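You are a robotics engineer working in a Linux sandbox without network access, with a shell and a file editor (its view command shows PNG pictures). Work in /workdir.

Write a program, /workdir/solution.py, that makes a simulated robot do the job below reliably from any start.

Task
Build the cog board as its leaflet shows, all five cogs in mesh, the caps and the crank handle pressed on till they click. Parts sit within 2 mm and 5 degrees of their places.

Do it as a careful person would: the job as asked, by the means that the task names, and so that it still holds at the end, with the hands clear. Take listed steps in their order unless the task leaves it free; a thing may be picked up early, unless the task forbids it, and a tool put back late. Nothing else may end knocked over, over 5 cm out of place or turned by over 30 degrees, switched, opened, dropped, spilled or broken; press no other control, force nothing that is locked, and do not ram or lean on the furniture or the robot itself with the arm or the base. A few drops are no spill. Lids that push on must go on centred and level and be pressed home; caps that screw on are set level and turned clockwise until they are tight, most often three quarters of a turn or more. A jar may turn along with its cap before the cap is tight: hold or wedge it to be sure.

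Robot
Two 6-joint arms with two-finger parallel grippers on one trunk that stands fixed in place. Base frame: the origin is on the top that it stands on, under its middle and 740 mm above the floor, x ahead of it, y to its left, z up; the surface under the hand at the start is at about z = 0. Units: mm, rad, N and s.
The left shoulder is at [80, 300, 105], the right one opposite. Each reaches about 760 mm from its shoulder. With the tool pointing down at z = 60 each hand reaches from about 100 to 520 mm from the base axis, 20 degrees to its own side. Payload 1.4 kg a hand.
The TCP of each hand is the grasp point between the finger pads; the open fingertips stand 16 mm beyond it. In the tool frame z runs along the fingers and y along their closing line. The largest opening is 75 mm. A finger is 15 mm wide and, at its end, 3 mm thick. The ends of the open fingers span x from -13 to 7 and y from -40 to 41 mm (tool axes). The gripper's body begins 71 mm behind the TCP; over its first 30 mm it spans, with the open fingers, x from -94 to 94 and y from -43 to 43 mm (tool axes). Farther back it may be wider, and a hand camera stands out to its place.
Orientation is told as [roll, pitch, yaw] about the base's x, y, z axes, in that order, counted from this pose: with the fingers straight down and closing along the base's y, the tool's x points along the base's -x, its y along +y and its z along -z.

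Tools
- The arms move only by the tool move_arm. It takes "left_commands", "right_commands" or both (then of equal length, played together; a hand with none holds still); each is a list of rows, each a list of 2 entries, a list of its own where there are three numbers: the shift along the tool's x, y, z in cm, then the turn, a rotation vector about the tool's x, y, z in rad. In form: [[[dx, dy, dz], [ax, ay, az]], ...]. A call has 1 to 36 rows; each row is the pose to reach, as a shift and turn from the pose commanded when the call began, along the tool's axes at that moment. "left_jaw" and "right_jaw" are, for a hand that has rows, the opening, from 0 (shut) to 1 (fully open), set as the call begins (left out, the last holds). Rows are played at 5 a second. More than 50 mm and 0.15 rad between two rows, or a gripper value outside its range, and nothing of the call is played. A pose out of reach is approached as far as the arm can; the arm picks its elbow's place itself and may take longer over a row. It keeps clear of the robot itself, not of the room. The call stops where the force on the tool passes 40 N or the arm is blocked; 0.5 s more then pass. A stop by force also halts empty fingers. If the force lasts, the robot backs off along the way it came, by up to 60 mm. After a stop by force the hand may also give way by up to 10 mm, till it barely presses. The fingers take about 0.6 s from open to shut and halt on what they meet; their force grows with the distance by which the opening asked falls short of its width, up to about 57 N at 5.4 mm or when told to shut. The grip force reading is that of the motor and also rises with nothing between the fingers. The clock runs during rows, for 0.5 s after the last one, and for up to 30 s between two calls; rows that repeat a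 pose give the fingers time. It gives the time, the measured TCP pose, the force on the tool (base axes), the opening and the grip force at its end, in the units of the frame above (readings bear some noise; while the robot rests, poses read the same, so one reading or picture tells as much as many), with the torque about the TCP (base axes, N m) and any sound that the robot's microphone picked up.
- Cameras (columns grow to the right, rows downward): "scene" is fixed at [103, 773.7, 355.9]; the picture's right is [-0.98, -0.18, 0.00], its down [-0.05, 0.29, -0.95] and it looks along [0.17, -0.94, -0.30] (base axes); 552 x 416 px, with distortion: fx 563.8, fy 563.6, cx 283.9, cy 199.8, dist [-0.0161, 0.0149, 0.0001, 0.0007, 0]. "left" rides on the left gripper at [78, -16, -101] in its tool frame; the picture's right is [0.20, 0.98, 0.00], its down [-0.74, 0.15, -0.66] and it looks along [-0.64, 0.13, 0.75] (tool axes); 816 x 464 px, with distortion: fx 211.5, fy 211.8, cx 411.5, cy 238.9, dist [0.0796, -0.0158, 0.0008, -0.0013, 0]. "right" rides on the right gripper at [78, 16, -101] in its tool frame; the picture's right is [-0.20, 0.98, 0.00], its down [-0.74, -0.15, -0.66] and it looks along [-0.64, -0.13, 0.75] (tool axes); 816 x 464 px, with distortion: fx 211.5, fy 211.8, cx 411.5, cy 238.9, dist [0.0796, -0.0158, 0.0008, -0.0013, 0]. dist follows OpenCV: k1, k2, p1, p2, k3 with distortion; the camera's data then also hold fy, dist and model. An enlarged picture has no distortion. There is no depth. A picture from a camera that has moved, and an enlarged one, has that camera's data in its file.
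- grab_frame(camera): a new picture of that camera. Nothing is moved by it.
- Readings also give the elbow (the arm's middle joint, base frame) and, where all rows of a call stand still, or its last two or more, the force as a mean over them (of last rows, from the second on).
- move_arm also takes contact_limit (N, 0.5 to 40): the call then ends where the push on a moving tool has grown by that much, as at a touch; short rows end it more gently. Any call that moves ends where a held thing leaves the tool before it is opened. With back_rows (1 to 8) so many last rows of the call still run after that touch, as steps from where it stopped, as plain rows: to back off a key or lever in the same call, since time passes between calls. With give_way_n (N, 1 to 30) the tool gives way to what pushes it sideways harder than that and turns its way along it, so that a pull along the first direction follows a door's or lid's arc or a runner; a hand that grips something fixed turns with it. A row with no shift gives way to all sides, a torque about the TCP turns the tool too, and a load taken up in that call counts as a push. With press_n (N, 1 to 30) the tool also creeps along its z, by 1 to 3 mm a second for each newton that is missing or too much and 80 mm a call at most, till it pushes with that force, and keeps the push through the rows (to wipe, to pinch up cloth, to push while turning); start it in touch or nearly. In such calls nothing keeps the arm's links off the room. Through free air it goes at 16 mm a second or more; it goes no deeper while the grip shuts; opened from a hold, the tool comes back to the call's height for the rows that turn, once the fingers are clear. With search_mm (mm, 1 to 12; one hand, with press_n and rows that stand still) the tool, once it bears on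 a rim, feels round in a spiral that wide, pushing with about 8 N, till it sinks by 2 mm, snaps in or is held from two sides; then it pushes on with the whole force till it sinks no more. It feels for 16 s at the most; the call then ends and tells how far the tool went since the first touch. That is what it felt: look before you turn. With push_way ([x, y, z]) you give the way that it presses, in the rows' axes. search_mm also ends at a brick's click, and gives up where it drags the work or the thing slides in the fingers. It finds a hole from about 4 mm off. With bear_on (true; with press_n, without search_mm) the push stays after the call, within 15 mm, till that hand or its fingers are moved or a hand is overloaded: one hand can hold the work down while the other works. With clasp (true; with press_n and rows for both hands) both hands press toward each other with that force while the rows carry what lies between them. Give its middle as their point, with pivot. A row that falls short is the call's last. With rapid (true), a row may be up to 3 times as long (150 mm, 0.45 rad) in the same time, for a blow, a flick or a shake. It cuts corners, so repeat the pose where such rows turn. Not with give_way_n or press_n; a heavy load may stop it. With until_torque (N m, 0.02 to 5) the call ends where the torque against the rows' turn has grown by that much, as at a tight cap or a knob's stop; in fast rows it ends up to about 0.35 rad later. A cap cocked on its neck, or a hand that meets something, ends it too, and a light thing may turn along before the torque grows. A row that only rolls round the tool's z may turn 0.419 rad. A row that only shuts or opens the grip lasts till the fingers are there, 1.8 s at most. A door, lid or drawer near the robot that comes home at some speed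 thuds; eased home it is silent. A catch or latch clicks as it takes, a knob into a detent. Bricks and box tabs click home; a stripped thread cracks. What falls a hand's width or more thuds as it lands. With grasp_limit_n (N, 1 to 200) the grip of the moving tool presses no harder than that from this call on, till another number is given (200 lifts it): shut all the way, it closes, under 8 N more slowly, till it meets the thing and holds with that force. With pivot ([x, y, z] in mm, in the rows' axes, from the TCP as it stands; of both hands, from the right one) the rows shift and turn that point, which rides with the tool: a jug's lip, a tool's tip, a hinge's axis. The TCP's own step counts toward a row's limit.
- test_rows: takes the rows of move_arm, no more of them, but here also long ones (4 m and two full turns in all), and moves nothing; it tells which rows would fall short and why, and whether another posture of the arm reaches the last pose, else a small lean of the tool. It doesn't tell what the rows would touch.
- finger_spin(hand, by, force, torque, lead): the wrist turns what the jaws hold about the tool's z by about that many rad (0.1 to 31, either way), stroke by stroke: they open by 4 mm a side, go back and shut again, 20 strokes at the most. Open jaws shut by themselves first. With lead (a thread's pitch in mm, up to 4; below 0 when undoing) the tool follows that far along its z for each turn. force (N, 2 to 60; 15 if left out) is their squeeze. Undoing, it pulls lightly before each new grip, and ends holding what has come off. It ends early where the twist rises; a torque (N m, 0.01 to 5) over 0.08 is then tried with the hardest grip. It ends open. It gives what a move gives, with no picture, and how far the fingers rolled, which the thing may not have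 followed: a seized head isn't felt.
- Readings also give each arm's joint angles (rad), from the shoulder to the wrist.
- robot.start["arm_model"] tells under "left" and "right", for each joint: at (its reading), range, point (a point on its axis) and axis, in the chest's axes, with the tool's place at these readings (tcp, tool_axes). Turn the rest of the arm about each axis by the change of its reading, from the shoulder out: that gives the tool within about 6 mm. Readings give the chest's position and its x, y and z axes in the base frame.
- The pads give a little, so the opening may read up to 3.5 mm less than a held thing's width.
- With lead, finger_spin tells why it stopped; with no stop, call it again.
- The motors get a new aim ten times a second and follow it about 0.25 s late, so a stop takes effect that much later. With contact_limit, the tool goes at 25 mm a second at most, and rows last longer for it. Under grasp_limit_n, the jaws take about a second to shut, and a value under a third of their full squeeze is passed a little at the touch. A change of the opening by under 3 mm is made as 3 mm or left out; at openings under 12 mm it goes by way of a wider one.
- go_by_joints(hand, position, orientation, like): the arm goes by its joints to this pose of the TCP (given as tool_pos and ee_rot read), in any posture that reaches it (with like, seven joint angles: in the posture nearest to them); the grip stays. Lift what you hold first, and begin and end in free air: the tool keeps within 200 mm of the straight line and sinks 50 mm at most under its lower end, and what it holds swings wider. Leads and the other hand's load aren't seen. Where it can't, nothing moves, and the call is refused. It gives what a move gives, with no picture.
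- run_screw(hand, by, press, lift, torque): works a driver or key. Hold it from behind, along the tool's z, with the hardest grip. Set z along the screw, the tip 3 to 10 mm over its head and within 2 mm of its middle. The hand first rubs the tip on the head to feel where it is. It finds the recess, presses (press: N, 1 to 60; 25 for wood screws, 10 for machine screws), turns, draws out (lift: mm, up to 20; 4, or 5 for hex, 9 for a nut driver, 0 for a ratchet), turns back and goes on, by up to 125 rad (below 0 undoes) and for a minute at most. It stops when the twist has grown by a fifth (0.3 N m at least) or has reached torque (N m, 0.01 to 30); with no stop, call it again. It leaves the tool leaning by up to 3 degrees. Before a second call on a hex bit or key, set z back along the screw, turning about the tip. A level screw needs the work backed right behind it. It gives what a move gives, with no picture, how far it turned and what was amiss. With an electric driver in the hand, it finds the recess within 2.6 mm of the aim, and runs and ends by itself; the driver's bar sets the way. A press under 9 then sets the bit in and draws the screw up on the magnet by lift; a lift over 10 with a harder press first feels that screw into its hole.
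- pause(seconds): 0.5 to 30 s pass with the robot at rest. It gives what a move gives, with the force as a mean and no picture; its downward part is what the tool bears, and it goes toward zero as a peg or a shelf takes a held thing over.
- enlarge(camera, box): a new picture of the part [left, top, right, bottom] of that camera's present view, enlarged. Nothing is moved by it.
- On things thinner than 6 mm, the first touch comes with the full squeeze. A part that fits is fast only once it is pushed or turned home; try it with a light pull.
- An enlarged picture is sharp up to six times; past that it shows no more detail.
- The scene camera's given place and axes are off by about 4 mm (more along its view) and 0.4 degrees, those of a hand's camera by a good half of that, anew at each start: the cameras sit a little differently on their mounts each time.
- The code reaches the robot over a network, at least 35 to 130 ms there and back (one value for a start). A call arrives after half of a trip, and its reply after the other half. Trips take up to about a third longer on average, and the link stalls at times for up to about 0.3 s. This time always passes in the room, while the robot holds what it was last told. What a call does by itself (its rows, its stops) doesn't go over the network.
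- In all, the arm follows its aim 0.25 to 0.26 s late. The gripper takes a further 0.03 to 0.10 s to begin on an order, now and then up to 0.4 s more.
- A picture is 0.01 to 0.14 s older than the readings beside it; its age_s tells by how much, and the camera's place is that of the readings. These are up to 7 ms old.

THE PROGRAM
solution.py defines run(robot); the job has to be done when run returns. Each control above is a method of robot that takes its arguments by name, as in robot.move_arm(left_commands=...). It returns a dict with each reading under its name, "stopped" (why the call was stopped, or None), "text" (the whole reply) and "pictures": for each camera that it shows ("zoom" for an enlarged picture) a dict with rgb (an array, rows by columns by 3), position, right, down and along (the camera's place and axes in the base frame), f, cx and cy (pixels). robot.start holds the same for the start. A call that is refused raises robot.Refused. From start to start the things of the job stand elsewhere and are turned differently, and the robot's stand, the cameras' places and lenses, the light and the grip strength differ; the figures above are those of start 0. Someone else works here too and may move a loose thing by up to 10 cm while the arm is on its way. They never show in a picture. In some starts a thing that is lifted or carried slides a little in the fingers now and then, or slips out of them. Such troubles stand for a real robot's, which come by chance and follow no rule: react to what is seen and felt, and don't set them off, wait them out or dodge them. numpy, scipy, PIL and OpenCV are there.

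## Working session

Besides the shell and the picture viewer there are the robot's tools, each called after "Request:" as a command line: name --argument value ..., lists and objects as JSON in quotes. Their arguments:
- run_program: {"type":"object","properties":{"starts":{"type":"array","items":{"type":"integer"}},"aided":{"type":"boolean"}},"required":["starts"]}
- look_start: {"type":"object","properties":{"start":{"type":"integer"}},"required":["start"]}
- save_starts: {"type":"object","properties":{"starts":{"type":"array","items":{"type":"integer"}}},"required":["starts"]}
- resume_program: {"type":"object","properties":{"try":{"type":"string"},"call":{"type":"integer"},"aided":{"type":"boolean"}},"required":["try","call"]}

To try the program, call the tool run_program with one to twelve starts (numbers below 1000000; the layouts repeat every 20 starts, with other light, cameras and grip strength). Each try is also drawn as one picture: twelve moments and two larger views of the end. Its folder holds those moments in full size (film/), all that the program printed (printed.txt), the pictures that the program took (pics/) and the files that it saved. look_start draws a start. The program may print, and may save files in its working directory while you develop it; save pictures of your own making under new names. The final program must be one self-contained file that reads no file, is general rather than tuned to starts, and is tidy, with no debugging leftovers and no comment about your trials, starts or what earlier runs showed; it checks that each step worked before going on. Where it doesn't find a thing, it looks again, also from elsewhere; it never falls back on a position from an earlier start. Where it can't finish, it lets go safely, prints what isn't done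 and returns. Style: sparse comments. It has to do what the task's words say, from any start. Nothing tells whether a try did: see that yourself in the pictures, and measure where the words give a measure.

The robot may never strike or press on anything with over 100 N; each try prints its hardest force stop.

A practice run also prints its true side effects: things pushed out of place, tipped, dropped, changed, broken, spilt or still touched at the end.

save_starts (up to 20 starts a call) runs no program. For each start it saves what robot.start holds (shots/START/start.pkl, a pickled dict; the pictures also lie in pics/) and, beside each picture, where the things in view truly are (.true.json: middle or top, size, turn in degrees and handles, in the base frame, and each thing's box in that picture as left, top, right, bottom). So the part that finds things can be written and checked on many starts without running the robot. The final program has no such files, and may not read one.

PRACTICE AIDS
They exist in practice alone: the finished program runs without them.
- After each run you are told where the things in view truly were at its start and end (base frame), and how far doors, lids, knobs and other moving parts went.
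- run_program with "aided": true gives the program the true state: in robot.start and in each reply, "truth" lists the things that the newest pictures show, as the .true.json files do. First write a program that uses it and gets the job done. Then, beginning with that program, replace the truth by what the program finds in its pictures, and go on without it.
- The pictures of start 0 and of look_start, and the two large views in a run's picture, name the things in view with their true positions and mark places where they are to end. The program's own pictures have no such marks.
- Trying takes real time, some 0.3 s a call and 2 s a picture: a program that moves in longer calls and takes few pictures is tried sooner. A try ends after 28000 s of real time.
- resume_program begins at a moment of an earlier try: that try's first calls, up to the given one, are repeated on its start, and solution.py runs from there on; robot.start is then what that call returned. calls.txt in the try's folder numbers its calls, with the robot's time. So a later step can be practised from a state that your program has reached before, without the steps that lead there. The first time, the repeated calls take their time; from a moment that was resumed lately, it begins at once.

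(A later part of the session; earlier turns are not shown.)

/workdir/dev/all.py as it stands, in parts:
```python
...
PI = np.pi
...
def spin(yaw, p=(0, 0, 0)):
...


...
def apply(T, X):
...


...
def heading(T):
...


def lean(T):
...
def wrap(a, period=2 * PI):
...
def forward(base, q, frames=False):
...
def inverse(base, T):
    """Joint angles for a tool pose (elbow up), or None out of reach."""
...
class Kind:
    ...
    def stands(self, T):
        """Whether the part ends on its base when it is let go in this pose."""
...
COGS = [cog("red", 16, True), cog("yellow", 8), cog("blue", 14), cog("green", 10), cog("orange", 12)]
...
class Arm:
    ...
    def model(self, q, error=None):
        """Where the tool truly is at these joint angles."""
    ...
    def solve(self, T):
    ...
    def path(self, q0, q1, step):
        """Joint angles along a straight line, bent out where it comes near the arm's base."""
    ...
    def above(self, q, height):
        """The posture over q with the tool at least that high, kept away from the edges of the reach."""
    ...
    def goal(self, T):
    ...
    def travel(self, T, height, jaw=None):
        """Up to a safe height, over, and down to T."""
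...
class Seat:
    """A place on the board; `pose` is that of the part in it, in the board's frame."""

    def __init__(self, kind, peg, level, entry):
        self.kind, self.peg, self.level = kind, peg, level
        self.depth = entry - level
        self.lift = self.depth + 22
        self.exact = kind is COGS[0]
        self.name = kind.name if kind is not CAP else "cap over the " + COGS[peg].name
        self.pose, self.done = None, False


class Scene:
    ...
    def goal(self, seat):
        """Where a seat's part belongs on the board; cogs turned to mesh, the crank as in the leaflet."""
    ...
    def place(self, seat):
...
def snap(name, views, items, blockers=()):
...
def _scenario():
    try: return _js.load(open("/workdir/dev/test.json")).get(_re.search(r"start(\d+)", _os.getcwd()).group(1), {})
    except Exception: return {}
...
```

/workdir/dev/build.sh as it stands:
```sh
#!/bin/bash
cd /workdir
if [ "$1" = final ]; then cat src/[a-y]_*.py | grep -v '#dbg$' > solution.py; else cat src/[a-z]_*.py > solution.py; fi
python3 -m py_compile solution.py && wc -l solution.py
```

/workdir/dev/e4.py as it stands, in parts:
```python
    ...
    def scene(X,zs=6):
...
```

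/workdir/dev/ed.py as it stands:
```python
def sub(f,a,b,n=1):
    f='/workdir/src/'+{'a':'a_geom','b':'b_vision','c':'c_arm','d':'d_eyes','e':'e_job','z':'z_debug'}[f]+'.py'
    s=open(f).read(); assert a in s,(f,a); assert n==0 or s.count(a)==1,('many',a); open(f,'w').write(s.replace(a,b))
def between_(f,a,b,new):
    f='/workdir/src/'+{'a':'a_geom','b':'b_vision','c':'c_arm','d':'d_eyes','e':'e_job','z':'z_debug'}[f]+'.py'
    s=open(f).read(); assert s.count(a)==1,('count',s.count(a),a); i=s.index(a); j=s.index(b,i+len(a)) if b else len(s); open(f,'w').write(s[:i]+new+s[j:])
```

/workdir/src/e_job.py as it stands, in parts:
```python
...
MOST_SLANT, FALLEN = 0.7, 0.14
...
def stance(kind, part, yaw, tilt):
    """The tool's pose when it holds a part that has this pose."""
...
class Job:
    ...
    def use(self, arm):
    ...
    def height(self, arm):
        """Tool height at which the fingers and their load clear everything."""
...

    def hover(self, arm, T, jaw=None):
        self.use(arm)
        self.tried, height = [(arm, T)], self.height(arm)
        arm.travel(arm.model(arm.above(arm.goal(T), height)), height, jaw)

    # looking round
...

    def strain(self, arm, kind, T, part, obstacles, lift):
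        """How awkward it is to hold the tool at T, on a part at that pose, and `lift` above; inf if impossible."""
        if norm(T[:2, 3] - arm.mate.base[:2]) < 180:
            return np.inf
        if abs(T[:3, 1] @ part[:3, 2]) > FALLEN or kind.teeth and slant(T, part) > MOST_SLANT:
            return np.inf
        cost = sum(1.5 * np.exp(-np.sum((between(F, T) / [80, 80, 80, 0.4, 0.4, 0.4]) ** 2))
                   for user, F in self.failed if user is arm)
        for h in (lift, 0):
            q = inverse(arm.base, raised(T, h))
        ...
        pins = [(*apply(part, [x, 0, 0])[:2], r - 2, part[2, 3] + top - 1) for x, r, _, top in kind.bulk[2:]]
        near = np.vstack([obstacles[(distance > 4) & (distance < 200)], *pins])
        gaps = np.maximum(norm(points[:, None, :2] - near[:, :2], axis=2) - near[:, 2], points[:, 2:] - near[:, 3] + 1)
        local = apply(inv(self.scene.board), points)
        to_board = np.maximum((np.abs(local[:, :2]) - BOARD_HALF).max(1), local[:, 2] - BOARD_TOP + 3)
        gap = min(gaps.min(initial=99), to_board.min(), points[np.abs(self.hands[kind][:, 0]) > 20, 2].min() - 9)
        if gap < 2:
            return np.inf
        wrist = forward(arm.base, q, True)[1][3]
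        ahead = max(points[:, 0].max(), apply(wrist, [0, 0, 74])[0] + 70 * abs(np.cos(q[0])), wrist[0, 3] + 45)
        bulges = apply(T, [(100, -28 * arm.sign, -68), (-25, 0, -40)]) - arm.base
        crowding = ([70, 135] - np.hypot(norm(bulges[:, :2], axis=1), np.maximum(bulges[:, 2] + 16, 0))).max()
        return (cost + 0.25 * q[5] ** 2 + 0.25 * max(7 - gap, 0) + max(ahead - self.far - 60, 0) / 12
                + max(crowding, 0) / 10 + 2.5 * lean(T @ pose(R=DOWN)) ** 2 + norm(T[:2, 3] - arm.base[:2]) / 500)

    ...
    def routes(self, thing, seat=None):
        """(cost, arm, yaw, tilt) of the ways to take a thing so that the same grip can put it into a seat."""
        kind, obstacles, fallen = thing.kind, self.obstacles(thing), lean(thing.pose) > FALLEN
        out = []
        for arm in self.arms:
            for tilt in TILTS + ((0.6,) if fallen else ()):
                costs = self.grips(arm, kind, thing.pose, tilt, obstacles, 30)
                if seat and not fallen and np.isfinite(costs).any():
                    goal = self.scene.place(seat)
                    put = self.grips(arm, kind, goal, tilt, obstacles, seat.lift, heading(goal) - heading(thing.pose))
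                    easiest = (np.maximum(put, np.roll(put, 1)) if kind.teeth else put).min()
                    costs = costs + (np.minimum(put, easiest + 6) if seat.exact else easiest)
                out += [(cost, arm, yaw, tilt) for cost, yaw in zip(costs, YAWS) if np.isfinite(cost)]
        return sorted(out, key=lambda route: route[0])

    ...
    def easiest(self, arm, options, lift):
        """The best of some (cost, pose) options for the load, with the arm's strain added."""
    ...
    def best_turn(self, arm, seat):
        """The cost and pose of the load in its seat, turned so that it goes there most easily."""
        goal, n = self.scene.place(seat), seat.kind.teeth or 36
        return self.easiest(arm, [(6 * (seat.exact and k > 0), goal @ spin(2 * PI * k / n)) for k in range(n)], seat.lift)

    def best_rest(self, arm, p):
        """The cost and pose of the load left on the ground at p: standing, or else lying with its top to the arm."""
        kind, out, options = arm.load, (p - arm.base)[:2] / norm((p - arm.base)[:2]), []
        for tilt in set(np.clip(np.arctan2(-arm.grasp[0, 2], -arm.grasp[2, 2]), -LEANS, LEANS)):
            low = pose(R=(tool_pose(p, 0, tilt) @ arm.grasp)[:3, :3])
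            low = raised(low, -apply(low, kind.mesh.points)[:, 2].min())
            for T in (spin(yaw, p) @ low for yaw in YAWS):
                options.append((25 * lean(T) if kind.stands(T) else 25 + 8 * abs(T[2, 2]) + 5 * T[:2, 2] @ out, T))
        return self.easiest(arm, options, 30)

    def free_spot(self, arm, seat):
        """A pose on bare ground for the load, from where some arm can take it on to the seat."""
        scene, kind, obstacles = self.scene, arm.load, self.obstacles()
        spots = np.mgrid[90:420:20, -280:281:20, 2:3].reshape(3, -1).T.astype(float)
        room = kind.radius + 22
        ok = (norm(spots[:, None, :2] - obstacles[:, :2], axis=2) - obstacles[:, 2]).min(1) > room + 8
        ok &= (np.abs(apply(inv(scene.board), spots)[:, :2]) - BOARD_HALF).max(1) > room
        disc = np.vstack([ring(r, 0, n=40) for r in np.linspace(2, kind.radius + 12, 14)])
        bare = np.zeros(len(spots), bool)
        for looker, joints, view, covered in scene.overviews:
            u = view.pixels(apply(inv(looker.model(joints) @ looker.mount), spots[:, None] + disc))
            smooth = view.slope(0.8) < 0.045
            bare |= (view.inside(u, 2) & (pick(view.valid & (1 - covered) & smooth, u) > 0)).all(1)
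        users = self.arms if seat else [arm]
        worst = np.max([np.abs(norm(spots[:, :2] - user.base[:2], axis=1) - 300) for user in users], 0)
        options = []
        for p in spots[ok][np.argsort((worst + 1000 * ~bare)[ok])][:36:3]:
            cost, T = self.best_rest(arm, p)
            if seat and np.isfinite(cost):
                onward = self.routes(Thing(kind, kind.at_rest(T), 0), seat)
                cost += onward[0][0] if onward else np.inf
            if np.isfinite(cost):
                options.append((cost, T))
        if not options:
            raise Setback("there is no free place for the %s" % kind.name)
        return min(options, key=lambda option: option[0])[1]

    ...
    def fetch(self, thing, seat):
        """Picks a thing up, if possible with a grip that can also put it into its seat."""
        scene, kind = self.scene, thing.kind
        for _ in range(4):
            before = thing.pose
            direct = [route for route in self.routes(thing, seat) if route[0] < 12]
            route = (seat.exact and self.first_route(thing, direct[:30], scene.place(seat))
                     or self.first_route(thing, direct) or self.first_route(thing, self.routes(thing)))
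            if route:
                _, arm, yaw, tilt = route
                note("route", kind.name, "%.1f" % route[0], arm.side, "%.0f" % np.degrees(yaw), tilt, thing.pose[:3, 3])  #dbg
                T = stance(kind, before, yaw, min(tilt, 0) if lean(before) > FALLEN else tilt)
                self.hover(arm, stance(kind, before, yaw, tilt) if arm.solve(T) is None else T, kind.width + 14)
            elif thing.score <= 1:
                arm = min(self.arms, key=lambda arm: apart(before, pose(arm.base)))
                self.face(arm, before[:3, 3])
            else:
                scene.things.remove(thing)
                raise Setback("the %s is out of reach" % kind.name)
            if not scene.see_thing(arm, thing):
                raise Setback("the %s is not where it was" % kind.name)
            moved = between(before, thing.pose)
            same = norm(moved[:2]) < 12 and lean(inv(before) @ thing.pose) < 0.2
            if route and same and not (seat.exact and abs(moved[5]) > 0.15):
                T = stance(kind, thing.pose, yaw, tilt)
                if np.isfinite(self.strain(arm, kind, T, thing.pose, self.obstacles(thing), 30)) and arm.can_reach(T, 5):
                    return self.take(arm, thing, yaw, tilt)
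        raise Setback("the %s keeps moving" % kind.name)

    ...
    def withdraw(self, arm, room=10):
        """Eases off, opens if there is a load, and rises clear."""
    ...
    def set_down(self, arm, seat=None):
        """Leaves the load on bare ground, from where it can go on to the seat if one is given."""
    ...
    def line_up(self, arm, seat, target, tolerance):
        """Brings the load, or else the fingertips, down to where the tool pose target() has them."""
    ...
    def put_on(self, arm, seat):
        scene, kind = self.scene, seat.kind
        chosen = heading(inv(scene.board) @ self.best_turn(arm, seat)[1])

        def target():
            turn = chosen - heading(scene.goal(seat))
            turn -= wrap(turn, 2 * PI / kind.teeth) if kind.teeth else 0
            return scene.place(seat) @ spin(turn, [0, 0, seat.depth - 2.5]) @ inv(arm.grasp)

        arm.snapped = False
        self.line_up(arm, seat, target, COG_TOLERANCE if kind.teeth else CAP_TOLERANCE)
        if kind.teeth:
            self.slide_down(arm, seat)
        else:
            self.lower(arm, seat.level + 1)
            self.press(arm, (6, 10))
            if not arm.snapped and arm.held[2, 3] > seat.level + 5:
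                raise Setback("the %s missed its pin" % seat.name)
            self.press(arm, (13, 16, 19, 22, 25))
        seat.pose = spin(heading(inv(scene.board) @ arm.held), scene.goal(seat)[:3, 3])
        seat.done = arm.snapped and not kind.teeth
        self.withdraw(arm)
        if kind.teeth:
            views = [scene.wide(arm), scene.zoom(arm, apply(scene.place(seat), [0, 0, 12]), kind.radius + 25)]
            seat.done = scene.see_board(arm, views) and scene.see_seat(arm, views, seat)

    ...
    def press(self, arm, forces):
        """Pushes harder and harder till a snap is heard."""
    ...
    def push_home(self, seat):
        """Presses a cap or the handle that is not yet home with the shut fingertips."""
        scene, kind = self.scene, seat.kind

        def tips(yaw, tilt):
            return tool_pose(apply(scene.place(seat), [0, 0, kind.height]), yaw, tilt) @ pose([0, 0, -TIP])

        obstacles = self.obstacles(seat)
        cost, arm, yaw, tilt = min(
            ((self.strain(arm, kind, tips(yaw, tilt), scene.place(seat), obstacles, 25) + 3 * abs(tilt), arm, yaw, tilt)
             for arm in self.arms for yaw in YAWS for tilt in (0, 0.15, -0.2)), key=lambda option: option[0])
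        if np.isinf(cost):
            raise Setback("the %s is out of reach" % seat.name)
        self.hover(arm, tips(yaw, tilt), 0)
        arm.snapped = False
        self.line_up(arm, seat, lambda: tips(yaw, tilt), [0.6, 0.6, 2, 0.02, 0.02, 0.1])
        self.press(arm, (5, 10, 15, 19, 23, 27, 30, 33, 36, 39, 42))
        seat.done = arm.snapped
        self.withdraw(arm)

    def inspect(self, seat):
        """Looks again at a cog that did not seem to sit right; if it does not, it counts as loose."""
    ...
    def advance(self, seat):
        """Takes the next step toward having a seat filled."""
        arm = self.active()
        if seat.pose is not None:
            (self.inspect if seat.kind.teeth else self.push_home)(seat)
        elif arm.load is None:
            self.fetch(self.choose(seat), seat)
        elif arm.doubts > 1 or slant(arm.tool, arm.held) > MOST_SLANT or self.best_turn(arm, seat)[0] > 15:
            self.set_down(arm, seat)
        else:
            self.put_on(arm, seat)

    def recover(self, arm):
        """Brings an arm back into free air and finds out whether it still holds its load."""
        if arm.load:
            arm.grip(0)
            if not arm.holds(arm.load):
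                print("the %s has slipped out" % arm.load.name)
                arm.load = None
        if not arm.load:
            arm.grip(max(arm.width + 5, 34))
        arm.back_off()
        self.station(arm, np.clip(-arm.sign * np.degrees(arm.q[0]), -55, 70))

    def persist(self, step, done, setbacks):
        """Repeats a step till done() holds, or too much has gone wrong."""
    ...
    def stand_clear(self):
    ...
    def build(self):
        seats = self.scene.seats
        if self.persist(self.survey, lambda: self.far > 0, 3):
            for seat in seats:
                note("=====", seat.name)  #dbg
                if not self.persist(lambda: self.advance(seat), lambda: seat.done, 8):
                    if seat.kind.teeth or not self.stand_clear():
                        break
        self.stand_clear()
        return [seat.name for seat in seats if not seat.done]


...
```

```bash
cd /workdir; cp -r src dev/src_023; cat > /tmp/e1.py <<'EOF'
import sys; sys.path.insert(0,'/workdir/dev')
from ed import *
# sticky snap, limited pushes
sub('e','''        arm.snapped = False
        self.line_up(arm, seat, target,''','''        arm.snapped = arm.mate.snapped = False
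        self.line_up(arm, seat, target,''')
sub('e','''            self.press(arm, (13, 16, 19, 22, 25))
''','''            self.press(arm, range(13, 32, 3))
''')
sub('e','''        seat.done = arm.snapped and not kind.teeth
        self.withdraw(arm)
''','''        self.withdraw(arm)
''')
sub('e','''        arm.snapped = False
        self.line_up(arm, seat, lambda: tips(yaw, tilt), [0.6, 0.6, 2, 0.02, 0.02, 0.1])
        self.press(arm, (5, 10, 15, 19, 23, 27, 30, 33, 36, 39, 42))
        seat.done = arm.snapped
        self.withdraw(arm)
''','''        self.line_up(arm, seat, lambda: tips(yaw, tilt), [0.6, 0.6, 2, 0.02, 0.02, 0.1])
        self.press(arm, (5, 10, 15, 19, 23, 27, 30, 33, 36, 39, 42))
        self.withdraw(arm)
''')
sub('e','''        if seat.pose is not None:
            (self.inspect if seat.kind.teeth else self.push_home)(seat)
        elif arm.load is None:''','''        if seat.pose is not None:
            if seat.kind.teeth:
                self.inspect(seat)
            elif any(each.snapped for each in self.arms):
                seat.done = True
            else:
                seat.pushes += 1
                self.push_home(seat)
        elif arm.load is None:''')
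sub('e','''                if not self.persist(lambda: self.advance(seat), lambda: seat.done, 8):
                    if seat.kind.teeth or not self.stand_clear():
                        break
''','''                self.persist(lambda: self.advance(seat), lambda: seat.done or seat.pushes > 3, 8)
                if not seat.done and (seat.kind.teeth or not self.stand_clear()):
                    break
''')
sub('e','''                seat.pushes += 1
                self.push_home(seat)
''','''                seat.pushes += 1
                if seat.pushes <= 3:
                    self.push_home(seat)
''')
sub('d','''        self.pose, self.done = None, False
''','''        self.pose, self.done, self.pushes = None, False, 0
''')
# exactness
sub('d','''        self.exact = kind is COGS[0]
''','''        self.exact = kind is COGS[0]
        self.turn_cost = 20.0 * self.exact
''')
sub('d','''    """A place on the board; `pose` is that of the part in it, in the board's frame."""
''','''    """A place on the board; `pose` is that of the part in it, in the board's frame.

    `turn_cost` counts against putting a cog in turned by whole teeth from what the leaflet shows.
    """
''')
sub('e','''costs + (np.minimum(put, easiest + 6) if seat.exact else easiest)''','''costs + np.minimum(put, easiest + seat.turn_cost)''')
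sub('e','''        return self.easiest(arm, [(6 * (seat.exact and k > 0), goal @ spin(2 * PI * k / n)) for k in range(n)], seat.lift)
''','''        options = [(seat.turn_cost * (k > 0), goal @ spin(2 * PI * k / n)) for k in range(n)]
        return self.easiest(arm, options, seat.lift)
''')
sub('e','''    def best_rest(self, arm, p):
''','''    def best_rest(self, arm, p, seat):
''')
sub('e','''                options.append((25 * lean(T) if kind.stands(T) else 25 + 8 * abs(T[2, 2]) + 5 * T[:2, 2] @ out, T))
''','''                cost = 25 * lean(T) if kind.stands(T) else 25 + 8 * abs(T[2, 2]) + 5 * T[:2, 2] @ out
                if seat and seat.exact:
                    cost += abs(wrap(heading(T) - heading(self.scene.place(seat))))
                options.append((cost, T))
''')
sub('e','''self.best_rest(arm, p)''','''self.best_rest(arm, p, seat)''')
sub('e','''            self.set_down(arm, seat)
        else:''','''            self.set_down(arm, seat)
            seat.turn_cost *= 0.65
        else:''')
# overreach
sub('e','''        wrist = forward(arm.base, q, True)[1][3]
        ahead = max(points[:, 0].max(), apply(wrist, [0, 0, 74])[0] + 70 * abs(np.cos(q[0])), wrist[0, 3] + 45)
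        bulges''','''        over = self.overreach(arm, kind, T)
        if over > 60:
            return np.inf
        bulges''')
sub('e','''max(ahead - self.far - 60, 0) / 12
                + max(crowding, 0) / 10 +''','''over / 12 + max(crowding, 0) / 10
                +''')
sub('e','''    def strain(self, arm, kind, T, part, obstacles, lift):
''','''    def overreach(self, arm, kind, T):
        """How far hand and forearm stand out past the work area, where the table is not known to be free."""
        q = inverse(arm.base, T)
        if q is None:
            return np.inf
        wrist = forward(arm.base, q, True)[1][3]
        front = max(apply(T, self.hands[kind])[:, 0].max(), wrist[0, 3] + 45,
                    apply(wrist, [0, 0, 74])[0] + 70 * abs(np.cos(q[0])))
        return max(front - self.far - 60, 0)

    def strain(self, arm, kind, T, part, obstacles, lift):
''')
sub('e','''    def hover(self, arm, T, jaw=None):
        self.use(arm)
        self.tried, height = [(arm, T)], self.height(arm)
        arm.travel(arm.model(arm.above(arm.goal(T), height)), height, jaw)
''','''    def hover(self, arm, T, jaw=None, over=None):
        """Goes to a safe height above the pose T, or above `over` in its stead."""
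        self.use(arm)
        self.tried, height = [(arm, T)], self.height(arm)
        arm.travel(arm.model(arm.above(arm.goal(T if over is None else over), height)), height, jaw)
''')
sub('e','''                T = stance(kind, before, yaw, min(tilt, 0) if lean(before) > FALLEN else tilt)
                self.hover(arm, stance(kind, before, yaw, tilt) if arm.solve(T) is None else T, kind.width + 14)
''','''                steep = stance(kind, before, yaw, min(tilt, 0))
                usable = lean(before) > FALLEN and not self.overreach(arm, kind, steep) and arm.solve(steep) is not None
                self.hover(arm, stance(kind, before, yaw, tilt), kind.width + 14, steep if usable else None)
''')
EOF
python3 /tmp/e1.py && dev/build.sh; grep -n "max(7 - gap" -A2 src/e_job.py; ls runs | tail; ls dev
```

```text
1891 solution.py
209:        return (cost + 0.25 * q[5] ** 2 + 0.25 * max(7 - gap, 0) + over / 12 + max(crowding, 0) / 10
210-                + 2.5 * lean(T @ pose(R=DOWN)) ** 2 + norm(T[:2, 3] - arm.base[:2]) / 500)
211-
021_start100
021_start101
021_start102
021_start103
021_start104
021_start105
023_start100
023_start102
023_start104
023_start105
all.py
build.sh
colours.pkl
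crops.pkl
dig.py
e1.py
e2.py
e3.py
e4.py
e5.py
ed.py
fr.py
g1.py
g2.pkl
g2.py
g2b.py
g3.py
g4.py
g5.pkl
g5.py
g6.py
g6lib.py
g7.py
g8.py
g9.py
hsv.pkl
kin.py
lags.py
lib.py
log5.pkl
log6_13.pkl
log6_6.pkl
m.png
m1.py
m2.png
m2.py
mont.py
pic.py
replay.py
scenes0.png
scenes1.png
selfcol.pkl
settles.py
shape.py
shape0.pkl
shape1.pkl
src_019
src_020
src_023
survey.py
t.py
t10.py
t11.py
t12.py
t13.py
t14.py
t15.py
t16.py
t17.py
t18.py
t2.py
t3.py
t4.py
t5.py
t6.py
t7.py
t8.py
t9.py
test.json
vis0.py
```

```bash
cd /workdir; cat > /tmp/e2.py <<'EOF'
import sys; sys.path.insert(0,'/workdir/dev')
from ed import *
between_('e','''            if seat.kind.teeth:
                self.inspect(seat)''','''        elif arm.load is None:''','''            (self.inspect if seat.kind.teeth else self.push_home)(seat)
''')
sub('e','''    def recover(self, arm):''','''    def finished(self, seat):
        """Whether there is no more to do at a seat; a cap or the handle is home once it was heard to snap."""
        if seat.pose is not None and not seat.kind.teeth:
            seat.done = any(arm.snapped for arm in self.arms)
        return seat.done or seat.pushes >= 3

    def recover(self, arm):''')
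sub('e','lambda: seat.done or seat.pushes > 3, 8)','lambda: self.finished(seat), 8)')
sub('e','''        obstacles = self.obstacles(seat)
        cost, arm''','''        seat.pushes += 1
        obstacles = self.obstacles(seat)
        cost, arm''')
EOF
python3 /tmp/e2.py && dev/build.sh; sed -n '/# the whole job/,$p' src/e_job.py | head -30; df -h /workdir | tail -1; du -sh runs
```

```text
1891 solution.py
    # the whole job

    def advance(self, seat):
        """Takes the next step toward having a seat filled."""
        arm = self.active()
        if seat.pose is not None:
            (self.inspect if seat.kind.teeth else self.push_home)(seat)
        elif arm.load is None:
            self.fetch(self.choose(seat), seat)
        elif arm.doubts > 1 or slant(arm.tool, arm.held) > MOST_SLANT or self.best_turn(arm, seat)[0] > 15:
            self.set_down(arm, seat)
            seat.turn_cost *= 0.65
        else:
            self.put_on(arm, seat)

    def finished(self, seat):
        """Whether there is no more to do at a seat; a cap or the handle is home once it was heard to snap."""
        if seat.pose is not None and not seat.kind.teeth:
            seat.done = any(arm.snapped for arm in self.arms)
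        return seat.done or seat.pushes >= 3

    def recover(self, arm):
        """Brings an arm back into free air and finds out whether it still holds its load."""
        if arm.load:
            arm.grip(0)
            if not arm.holds(arm.load):
                print("the %s has slipped out" % arm.load.name)
                arm.load = None
        if not arm.load:
            arm.grip(max(arm.width + 5, 34))
/dev/vda        252G  9.2G   73G  12% /
6.5G	runs
```

Request:
run_program --starts '[1006,1008,1013,1001,1015,1017]'

```text
start 1006: the program ran to its end; ended at 456 s after 373 calls; force stops 0; side effects: none; picture: runs/024_start1006/film.png
truly, at the start (base frame, mm): cog board middle [290.0, -30.0, 29.0], turned -90.0 degrees; red cog middle [275.0, 250.0, 17.0], turned 142.0 degrees; yellow cog middle [261.0, -284.0, 17.0], turned -150.0 degrees; blue cog middle [405.0, 245.0, 17.0], turned 68.0 degrees; green cog middle [169.0, -355.0, 13.0], turned 138.0 degrees; orange cog middle [351.0, -288.0, 17.0], turned -2.0 degrees; white peg cap middle [250.0, 337.0, 13.0], turned -90.0 degrees; white peg cap middle [310.0, 337.0, 13.0], turned -90.0 degrees; white peg cap middle [370.0, 337.0, 13.0], turned -90.0 degrees; white peg cap middle [358.0, -378.0, 13.0], turned -86.0 degrees; white peg cap middle [434.0, -277.0, 13.0], turned -86.0 degrees; purple crank handle middle [440.0, -367.0, 27.0], turned -86.0 degrees; big cog tray middle [340.0, 275.0, 6.0], turned -90.0 degrees; small cog tray middle [349.0, -328.0, 6.0], turned -86.0 degrees; cog board leaflet middle [600.0, 78.0, 133.0], turned -88.0 degrees
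truly, at the end (base frame, mm): cog board middle [290.0, -30.0, 29.0], turned -90.0 degrees; red cog middle [281.0, 60.0, 34.0], turned -89.0 degrees; yellow cog middle [309.0, 7.0, 34.0], turned -28.0 degrees; blue cog middle [282.0, -42.0, 34.0], turned 21.0 degrees; green cog middle [313.0, -93.0, 34.0], turned 174.0 degrees; orange cog middle [287.0, -141.0, 34.0], turned 40.0 degrees; white peg cap middle [282.0, -41.0, 57.0], turned -103.0 degrees; white peg cap middle [281.0, 61.0, 57.0], turned -111.0 degrees; white peg cap middle [310.0, 7.0, 57.0], turned -132.0 degrees; white peg cap middle [286.0, -142.0, 57.0], turned -37.0 degrees; purple crank handle middle [281.0, 34.0, 56.0], turned 3.0 degrees; small cog tray middle [349.0, -328.0, 6.0], turned -86.0 degrees; big cog tray middle [340.0, 275.0, 6.0], turned -90.0 degrees
the cap is not between the fingers
The cog board is built.
calls 373 cpu 22

start 1008: the program ran to its end; ended at 478 s after 418 calls; force stops 0; side effects: none; picture: runs/024_start1008/film.png
truly, at the start (base frame, mm): cog board middle [240.0, 70.0, 29.0], turned -90.0 degrees; red cog middle [225.0, 350.0, 17.0], turned 142.0 degrees; yellow cog middle [221.0, -192.0, 17.0], turned -160.0 degrees; blue cog middle [355.0, 345.0, 17.0], turned 68.0 degrees; green cog middle [217.0, -282.0, 17.0], turned -86.0 degrees; orange cog middle [310.0, -211.0, 17.0], turned -12.0 degrees; white peg cap middle [260.0, 437.0, 13.0], turned -90.0 degrees; white peg cap middle [320.0, 437.0, 13.0], turned -90.0 degrees; white peg cap middle [301.0, -301.0, 13.0], turned -96.0 degrees; white peg cap middle [393.0, -215.0, 13.0], turned -96.0 degrees; purple crank handle middle [384.0, -304.0, 27.0], turned -96.0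 degrees; small cog tray middle [301.0, -251.0, 6.0], turned -96.0 degrees; big cog tray middle [290.0, 375.0, 6.0], turned -90.0 degrees; cog board leaflet middle [540.0, 172.0, 133.0], turned -91.0 degrees; wooden posting box middle [720.0, -300.0, 410.0], turned 0.0 degrees
truly, at the end (base frame, mm): cog board middle [240.0, 70.0, 29.0], turned -90.0 degrees; red cog middle [231.0, 161.0, 34.0], turned -90.0 degrees; yellow cog middle [260.0, 107.0, 34.0], turned -75.0 degrees; blue cog middle [232.0, 58.0, 34.0], turned -3.0 degrees; green cog middle [265.0, 7.0, 34.0], turned -9.0 degrees; orange cog middle [236.0, -41.0, 34.0], turned 12.0 degrees; white peg cap middle [231.0, 161.0, 57.0], turned 180.0 degrees; white peg cap middle [232.0, 59.0, 57.0], turned 178.0 degrees; white peg cap middle [260.0, 107.0, 57.0], turned -172.0 degrees; white peg cap middle [236.0, -42.0, 57.0], turned -64.0 degrees; white peg cap middle [264.0, 7.0, 57.0], turned -47.0 degrees; purple crank handle middle [230.0, 134.0, 56.0], turned -19.0 degrees; big cog tray middle [290.0, 375.0, 6.0], turned -90.0 degrees; small cog tray middle [301.0, -251.0, 6.0], turned -96.0 degrees; cog board leaflet middle [540.0, 172.0, 133.0], turned -91.0 degrees
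the green cog is not between the fingers
The cog board is built.
calls 418 cpu 24

start 1013: the program ran to its end; ended at 486 s after 398 calls; force stops 0; side effects: none; picture: runs/024_start1013/film.png
truly, at the start (base frame, mm): cog board middle [290.0, -30.0, 29.0], turned -90.0 degrees; red cog middle [275.0, 250.0, 17.0], turned 142.0 degrees; yellow cog middle [188.0, -309.0, 13.0], turned -108.0 degrees; blue cog middle [405.0, 245.0, 17.0], turned 68.0 degrees; green cog middle [271.0, -352.0, 17.0], turned -80.0 degrees; orange cog middle [356.0, -272.0, 17.0], turned -6.0 degrees; white peg cap middle [250.0, 337.0, 13.0], turned -90.0 degrees; white peg cap middle [310.0, 337.0, 13.0], turned -90.0 degrees; white peg cap middle [370.0, 337.0, 13.0], turned -90.0 degrees; white peg cap middle [356.0, -362.0, 13.0], turned -90.0 degrees; white peg cap middle [439.0, -268.0, 13.0], turned -90.0 degrees; purple crank handle middle [439.0, -358.0, 27.0], turned -90.0 degrees; big cog tray middle [340.0, 275.0, 6.0], turned -90.0 degrees; small cog tray middle [351.0, -312.0, 6.0], turned -90.0 degrees; cog board leaflet middle [599.0, 82.0, 133.0], turned -92.0 degrees
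truly, at the end (base frame, mm): cog board middle [359.0, -18.0, 29.0], turned -90.0 degrees; red cog middle [350.0, 72.0, 34.0], turned -93.0 degrees; yellow cog middle [378.0, 19.0, 34.0], turned 19.0 degrees; blue cog middle [350.0, -29.0, 34.0], turned 43.0 degrees; green cog middle [382.0, -82.0, 34.0], turned 33.0 degrees; orange cog middle [354.0, -131.0, 34.0], turned 36.0 degrees; white peg cap middle [378.0, 19.0, 57.0], turned -155.0 degrees; white peg cap middle [350.0, 73.0, 57.0], turned -141.0 degrees; white peg cap middle [350.0, -30.0, 57.0], turned -142.0 degrees; white peg cap middle [354.0, -130.0, 57.0], turned -40.0 degrees; white peg cap middle [382.0, -82.0, 57.0], turned -110.0 degrees; purple crank handle middle [349.0, 46.0, 56.0], turned -10.0 degrees; small cog tray middle [351.0, -312.0, 6.0], turned -90.0 degrees; big cog tray middle [340.0, 275.0, 6.0], turned -90.0 degrees
The cog board is built.
calls 398 cpu 25

start 1001: the program ran to its end; ended at 450 s after 341 calls; force stops 0; side effects: none; picture: runs/024_start1001/film.png
truly, at the start (base frame, mm): cog board middle [240.0, 20.0, 29.0], turned -90.0 degrees; red cog middle [225.0, 300.0, 17.0], turned 142.0 degrees; yellow cog middle [205.0, -265.0, 17.0], turned -146.0 degrees; blue cog middle [355.0, 295.0, 17.0], turned 68.0 degrees; green cog middle [222.0, -353.0, 17.0], turned -72.0 degrees; orange cog middle [296.0, -263.0, 17.0], turned 2.0 degrees; white peg cap middle [200.0, 387.0, 13.0], turned -90.0 degrees; white peg cap middle [260.0, 387.0, 13.0], turned -90.0 degrees; white peg cap middle [320.0, 387.0, 13.0], turned -90.0 degrees; white peg cap middle [308.0, -352.0, 13.0], turned -82.0 degrees; white peg cap middle [377.0,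 -247.0, 13.0], turned -82.0 degrees; purple crank handle middle [389.0, -336.0, 27.0], turned -82.0 degrees; small cog tray middle [296.0, -303.0, 6.0], turned -82.0 degrees; big cog tray middle [290.0, 325.0, 6.0], turned -90.0 degrees; cog board leaflet middle [552.0, 176.0, 133.0], turned -88.0 degrees
truly, at the end (base frame, mm): cog board middle [240.0, 20.0, 29.0], turned -90.0 degrees; red cog middle [231.0, 111.0, 34.0], turned -91.0 degrees; yellow cog middle [259.0, 57.0, 34.0], turned -30.0 degrees; blue cog middle [231.0, 9.0, 34.0], turned 22.0 degrees; green cog middle [264.0, -43.0, 34.0], turned 29.0 degrees; orange cog middle [236.0, -92.0, 34.0], turned 41.0 degrees; white peg cap middle [260.0, 57.0, 57.0], turned -180.0 degrees; white peg cap middle [231.0, 111.0, 57.0], turned -170.0 degrees; white peg cap middle [232.0, 9.0, 57.0], turned -162.0 degrees; white peg cap middle [236.0, -92.0, 57.0], turned -11.0 degrees; purple crank handle middle [230.0, 84.0, 56.0], turned 5.0 degrees; big cog tray middle [290.0, 325.0, 6.0], turned -90.0 degrees; small cog tray middle [296.0, -303.0, 6.0], turned -82.0 degrees; cog board leaflet middle [552.0, 176.0, 133.0], turned -88.0 degrees
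The cog board is built.
calls 341 cpu 19

start 1015: the program ran to its end; ended at 427 s after 347 calls; force stops 0; side effects: none; picture: runs/024_start1015/film.png
truly, at the start (base frame, mm): cog board middle [290.0, 20.0, 29.0], turned -90.0 degrees; red cog middle [275.0, 300.0, 17.0], turned 142.0 degrees; yellow cog middle [282.0, -335.0, 17.0], turned 86.0 degrees; blue cog middle [405.0, 295.0, 17.0], turned 68.0 degrees; orange cog middle [365.0, -237.0, 17.0], turned -5.0 degrees; white peg cap middle [250.0, 387.0, 13.0], turned -90.0 degrees; white peg cap middle [310.0, 387.0, 13.0], turned -90.0 degrees; white peg cap middle [370.0, 387.0, 13.0], turned -90.0 degrees; white peg cap middle [367.0, -327.0, 13.0], turned -89.0 degrees; white peg cap middle [448.0, -230.0, 13.0], turned -89.0 degrees; purple crank handle middle [450.0, -320.0, 27.0], turned -89.0 degrees; small cog tray middle [361.0, -277.0, 6.0], turned -89.0 degrees; big cog tray middle [340.0, 325.0, 6.0], turned -90.0 degrees; cog board leaflet middle [588.0, 125.0, 133.0], turned -91.0 degrees
truly, at the end (base frame, mm): cog board middle [290.0, 20.0, 29.0], turned -90.0 degrees; red cog middle [280.0, 111.0, 34.0], turned -93.0 degrees; yellow cog middle [310.0, 57.0, 34.0], turned -162.0 degrees; blue cog middle [282.0, 9.0, 34.0], turned 21.0 degrees; green cog middle [314.0, -44.0, 34.0], turned -114.0 degrees; orange cog middle [286.0, -91.0, 34.0], turned 40.0 degrees; white peg cap middle [282.0, 9.0, 57.0], turned -173.0 degrees; white peg cap middle [281.0, 111.0, 57.0], turned -146.0 degrees; white peg cap middle [310.0, 57.0, 57.0], turned -148.0 degrees; white peg cap middle [286.0, -92.0, 57.0], turned -48.0 degrees; white peg cap middle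 [314.0, -43.0, 57.0], turned -37.0 degrees; purple crank handle middle [279.0, 84.0, 56.0], turned -8.0 degrees; big cog tray middle [340.0, 325.0, 6.0], turned -90.0 degrees; small cog tray middle [361.0, -277.0, 6.0], turned -89.0 degrees
The cog board is built.
calls 347 cpu 19

start 1017: the program ran to its end; ended at 420 s after 365 calls; force stops 0; side effects: none; picture: runs/024_start1017/film.png
truly, at the start (base frame, mm): cog board middle [290.0, 20.0, 29.0], turned -90.0 degrees; red cog middle [275.0, 300.0, 17.0], turned 142.0 degrees; blue cog middle [405.0, 295.0, 17.0], turned 68.0 degrees; green cog middle [265.0, -318.0, 17.0], turned -16.0 degrees; orange cog middle [378.0, -250.0, 17.0], turned -14.0 degrees; white peg cap middle [250.0, 387.0, 13.0], turned -90.0 degrees; white peg cap middle [310.0, 387.0, 13.0], turned -90.0 degrees; white peg cap middle [370.0, 387.0, 13.0], turned -90.0 degrees; white peg cap middle [366.0, -339.0, 13.0], turned -98.0 degrees; white peg cap middle [461.0, -256.0, 13.0], turned -98.0 degrees; purple crank handle middle [449.0, -346.0, 27.0], turned -98.0 degrees; small cog tray middle [368.0, -289.0, 6.0], turned -98.0 degrees; big cog tray middle [340.0, 325.0, 6.0], turned -90.0 degrees; cog board leaflet middle [608.0, 125.0, 133.0], turned -91.0 degrees
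truly, at the end (base frame, mm): cog board middle [290.0, 20.0, 29.0], turned -90.0 degrees; red cog middle [280.0, 111.0, 34.0], turned -90.0 degrees; yellow cog middle [310.0, 58.0, 34.0], turned -119.0 degrees; blue cog middle [282.0, 9.0, 34.0], turned 21.0 degrees; green cog middle [314.0, -43.0, 34.0], turned 102.0 degrees; orange cog middle [286.0, -92.0, 34.0], turned 11.0 degrees; white peg cap middle [281.0, 111.0, 57.0], turned -157.0 degrees; white peg cap middle [310.0, 57.0, 57.0], turned -151.0 degrees; white peg cap middle [282.0, 9.0, 57.0], turned -161.0 degrees; white peg cap middle [286.0, -92.0, 57.0], turned -58.0 degrees; white peg cap middle [314.0, -43.0, 57.0], turned -58.0 degrees; purple crank handle middle [280.0, 85.0, 56.0], turned -17.0 degrees; big cog tray middle [340.0, 325.0, 6.0], turned -90.0 degrees; small cog tray middle [368.0, -289.0, 6.0], turned -98.0 degrees
The cog board is built.
calls 365 cpu 19
```

```bash
cd /workdir; for s in 1006 1008; do echo == $s; grep -n -B6 -A12 SETBACK runs/024_start$s/log.txt | cut -c1-200; done
```

```text
== 1006
167-[198 252s] measure orange cog 0.96 [484] [ 285.65 -140.17   20.8 ] lean 0.2 [0.04 0.08 0.2 ]
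168-[198 252s] seat orange cog [ 1.13  0.41 -0.2 ] lean 0.2 turn -0.2
169-[198 252s] ===== cap over the red cog
170-[199 252s] route cap 1.2 left 15 0.15 [252.3  340.69   2.  ]
171-[203 259s] measure cap 0.97 [144] [249.61 338.02   5.73] lean 0.1 [0.06 0.27 0.49]
172-[206 261s] measure cap 0.00 [184] [249.61 338.02   5.73] lean 0.1 [1.5 1.5 1.5]
173:[206 261s] SETBACK the cap is not between the fingers
174-[211 267s] route cap 1.3 left 330 0.15 [249.61 338.02   5.73]
175-[214 269s] measure cap 0.96 [111] [309.62 338.4    5.69] lean 0.1 [0.1  0.14 0.67]
176-[214 269s] route cap 1.4 left 330 0.15 [309.62 338.4    5.69]
177-[217 271s] measure cap 0.97 [142] [309.71 338.25   5.79] lean 0.1 [0.06 0.26 0.5 ]
178-[219 274s] measure cap 0.94 [184] [311.48 338.06   4.47] lean 0.2 [0.05 0.07 0.3 ]
179-[221 276s] grip cap 18.60 [ 0.69  0.07 18.88]
180-[224 280s] load cap 0.93 [70] surprise 0.6 [-0.49 -0.13  0.32 -0.01  0.11  0.02] [0.09 0.09 0.41]
181-[224 280s] board left True [396 262  75] [400 263  86] doubt 1.6 surprise 2.0 [0.03 0.06 0.07]
182-[224 280s] miss [-1.53 -2.61 21.41]
183-[227 282s] load cap 0.94 [90] surprise 0.3 [ 0.05  0.02 -0.08 -0.02 -0.    0.07] [0.08 0.08 0.37]
184-[227 282s] board left True [343 157  38] [350 157  39] doubt 1.1 surprise 1.8 [0.04 0.06 0.08]
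185-[227 282s] miss [-0.56  0.18 -0.55]
== 1008
122-[193 200s] measure blue cog 0.96 [547] [231.35  58.5   20.92] lean 0.1 [0.03 0.07 0.18]
123-[193 200s] seat blue cog [ 0.67 -0.53 -0.08] lean 0.1 turn 0.5
124-[193 200s] ===== green cog
125-[194 200s] route green cog 1.4 right 345 0.15 [ 220.12 -283.49    2.3 ]
126-[198 208s] measure green cog 0.94 [496] [ 216.03 -282.73    4.11] lean 0.2 [0.03 0.09 0.18]
127-[201 211s] measure green cog 0.00 [403] [ 216.03 -282.73    4.11] lean 0.2 [1.5 1.5 1.5]
128:[201 211s] SETBACK the green cog is not between the fingers
129-[206 216s] route green cog 1.7 right 45 0.15 [ 216.03 -282.73    4.11]
130-[209 220s] measure green cog 0.98 [335] [ 237.11 -217.46    3.68] lean 0.6 [0.06 0.07 0.27]
131-[210 220s] route green cog 1.6 right 30 0.15 [ 237.11 -217.46    3.68]
132-[213 222s] measure green cog 0.97 [503] [ 237.33 -217.4     4.41] lean 0.4 [0.03 0.08 0.19]
133-[216 225s] measure green cog 0.95 [400] [ 237.62 -217.38    4.36] lean 0.4 [0.03 0.04 0.15]
134-[218 228s] grip green cog 19.60 [ 3.04 -0.31 30.31]
135-[221 233s] load green cog 0.98 [231] surprise 1.8 [-0.66 -0.17 -0.36 -0.01  0.13 -2.85] [0.05 0.06 0.18]
136-[221 233s] board right True [421   5 115] [433   5 129] doubt 1.8 surprise 0.9 [0.03 0.08 0.08]
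137-[221 233s] measure blue cog 0.95 [91] [231.31  58.96  21.85] lean 0.7 [0.2  0.36 0.76]
138-[221 233s] seat blue cog [ 0.52 -0.08  0.84] lean 0.7 turn 0.1
139-[221 233s] miss [-1.97 -1.39 23.31]
140-[224 235s] load green cog 0.97 [273] surprise 0.7 [-0.1  -0.03  0.16 -0.18  0.04 -0.04] [0.04 0.05 0.16]
```

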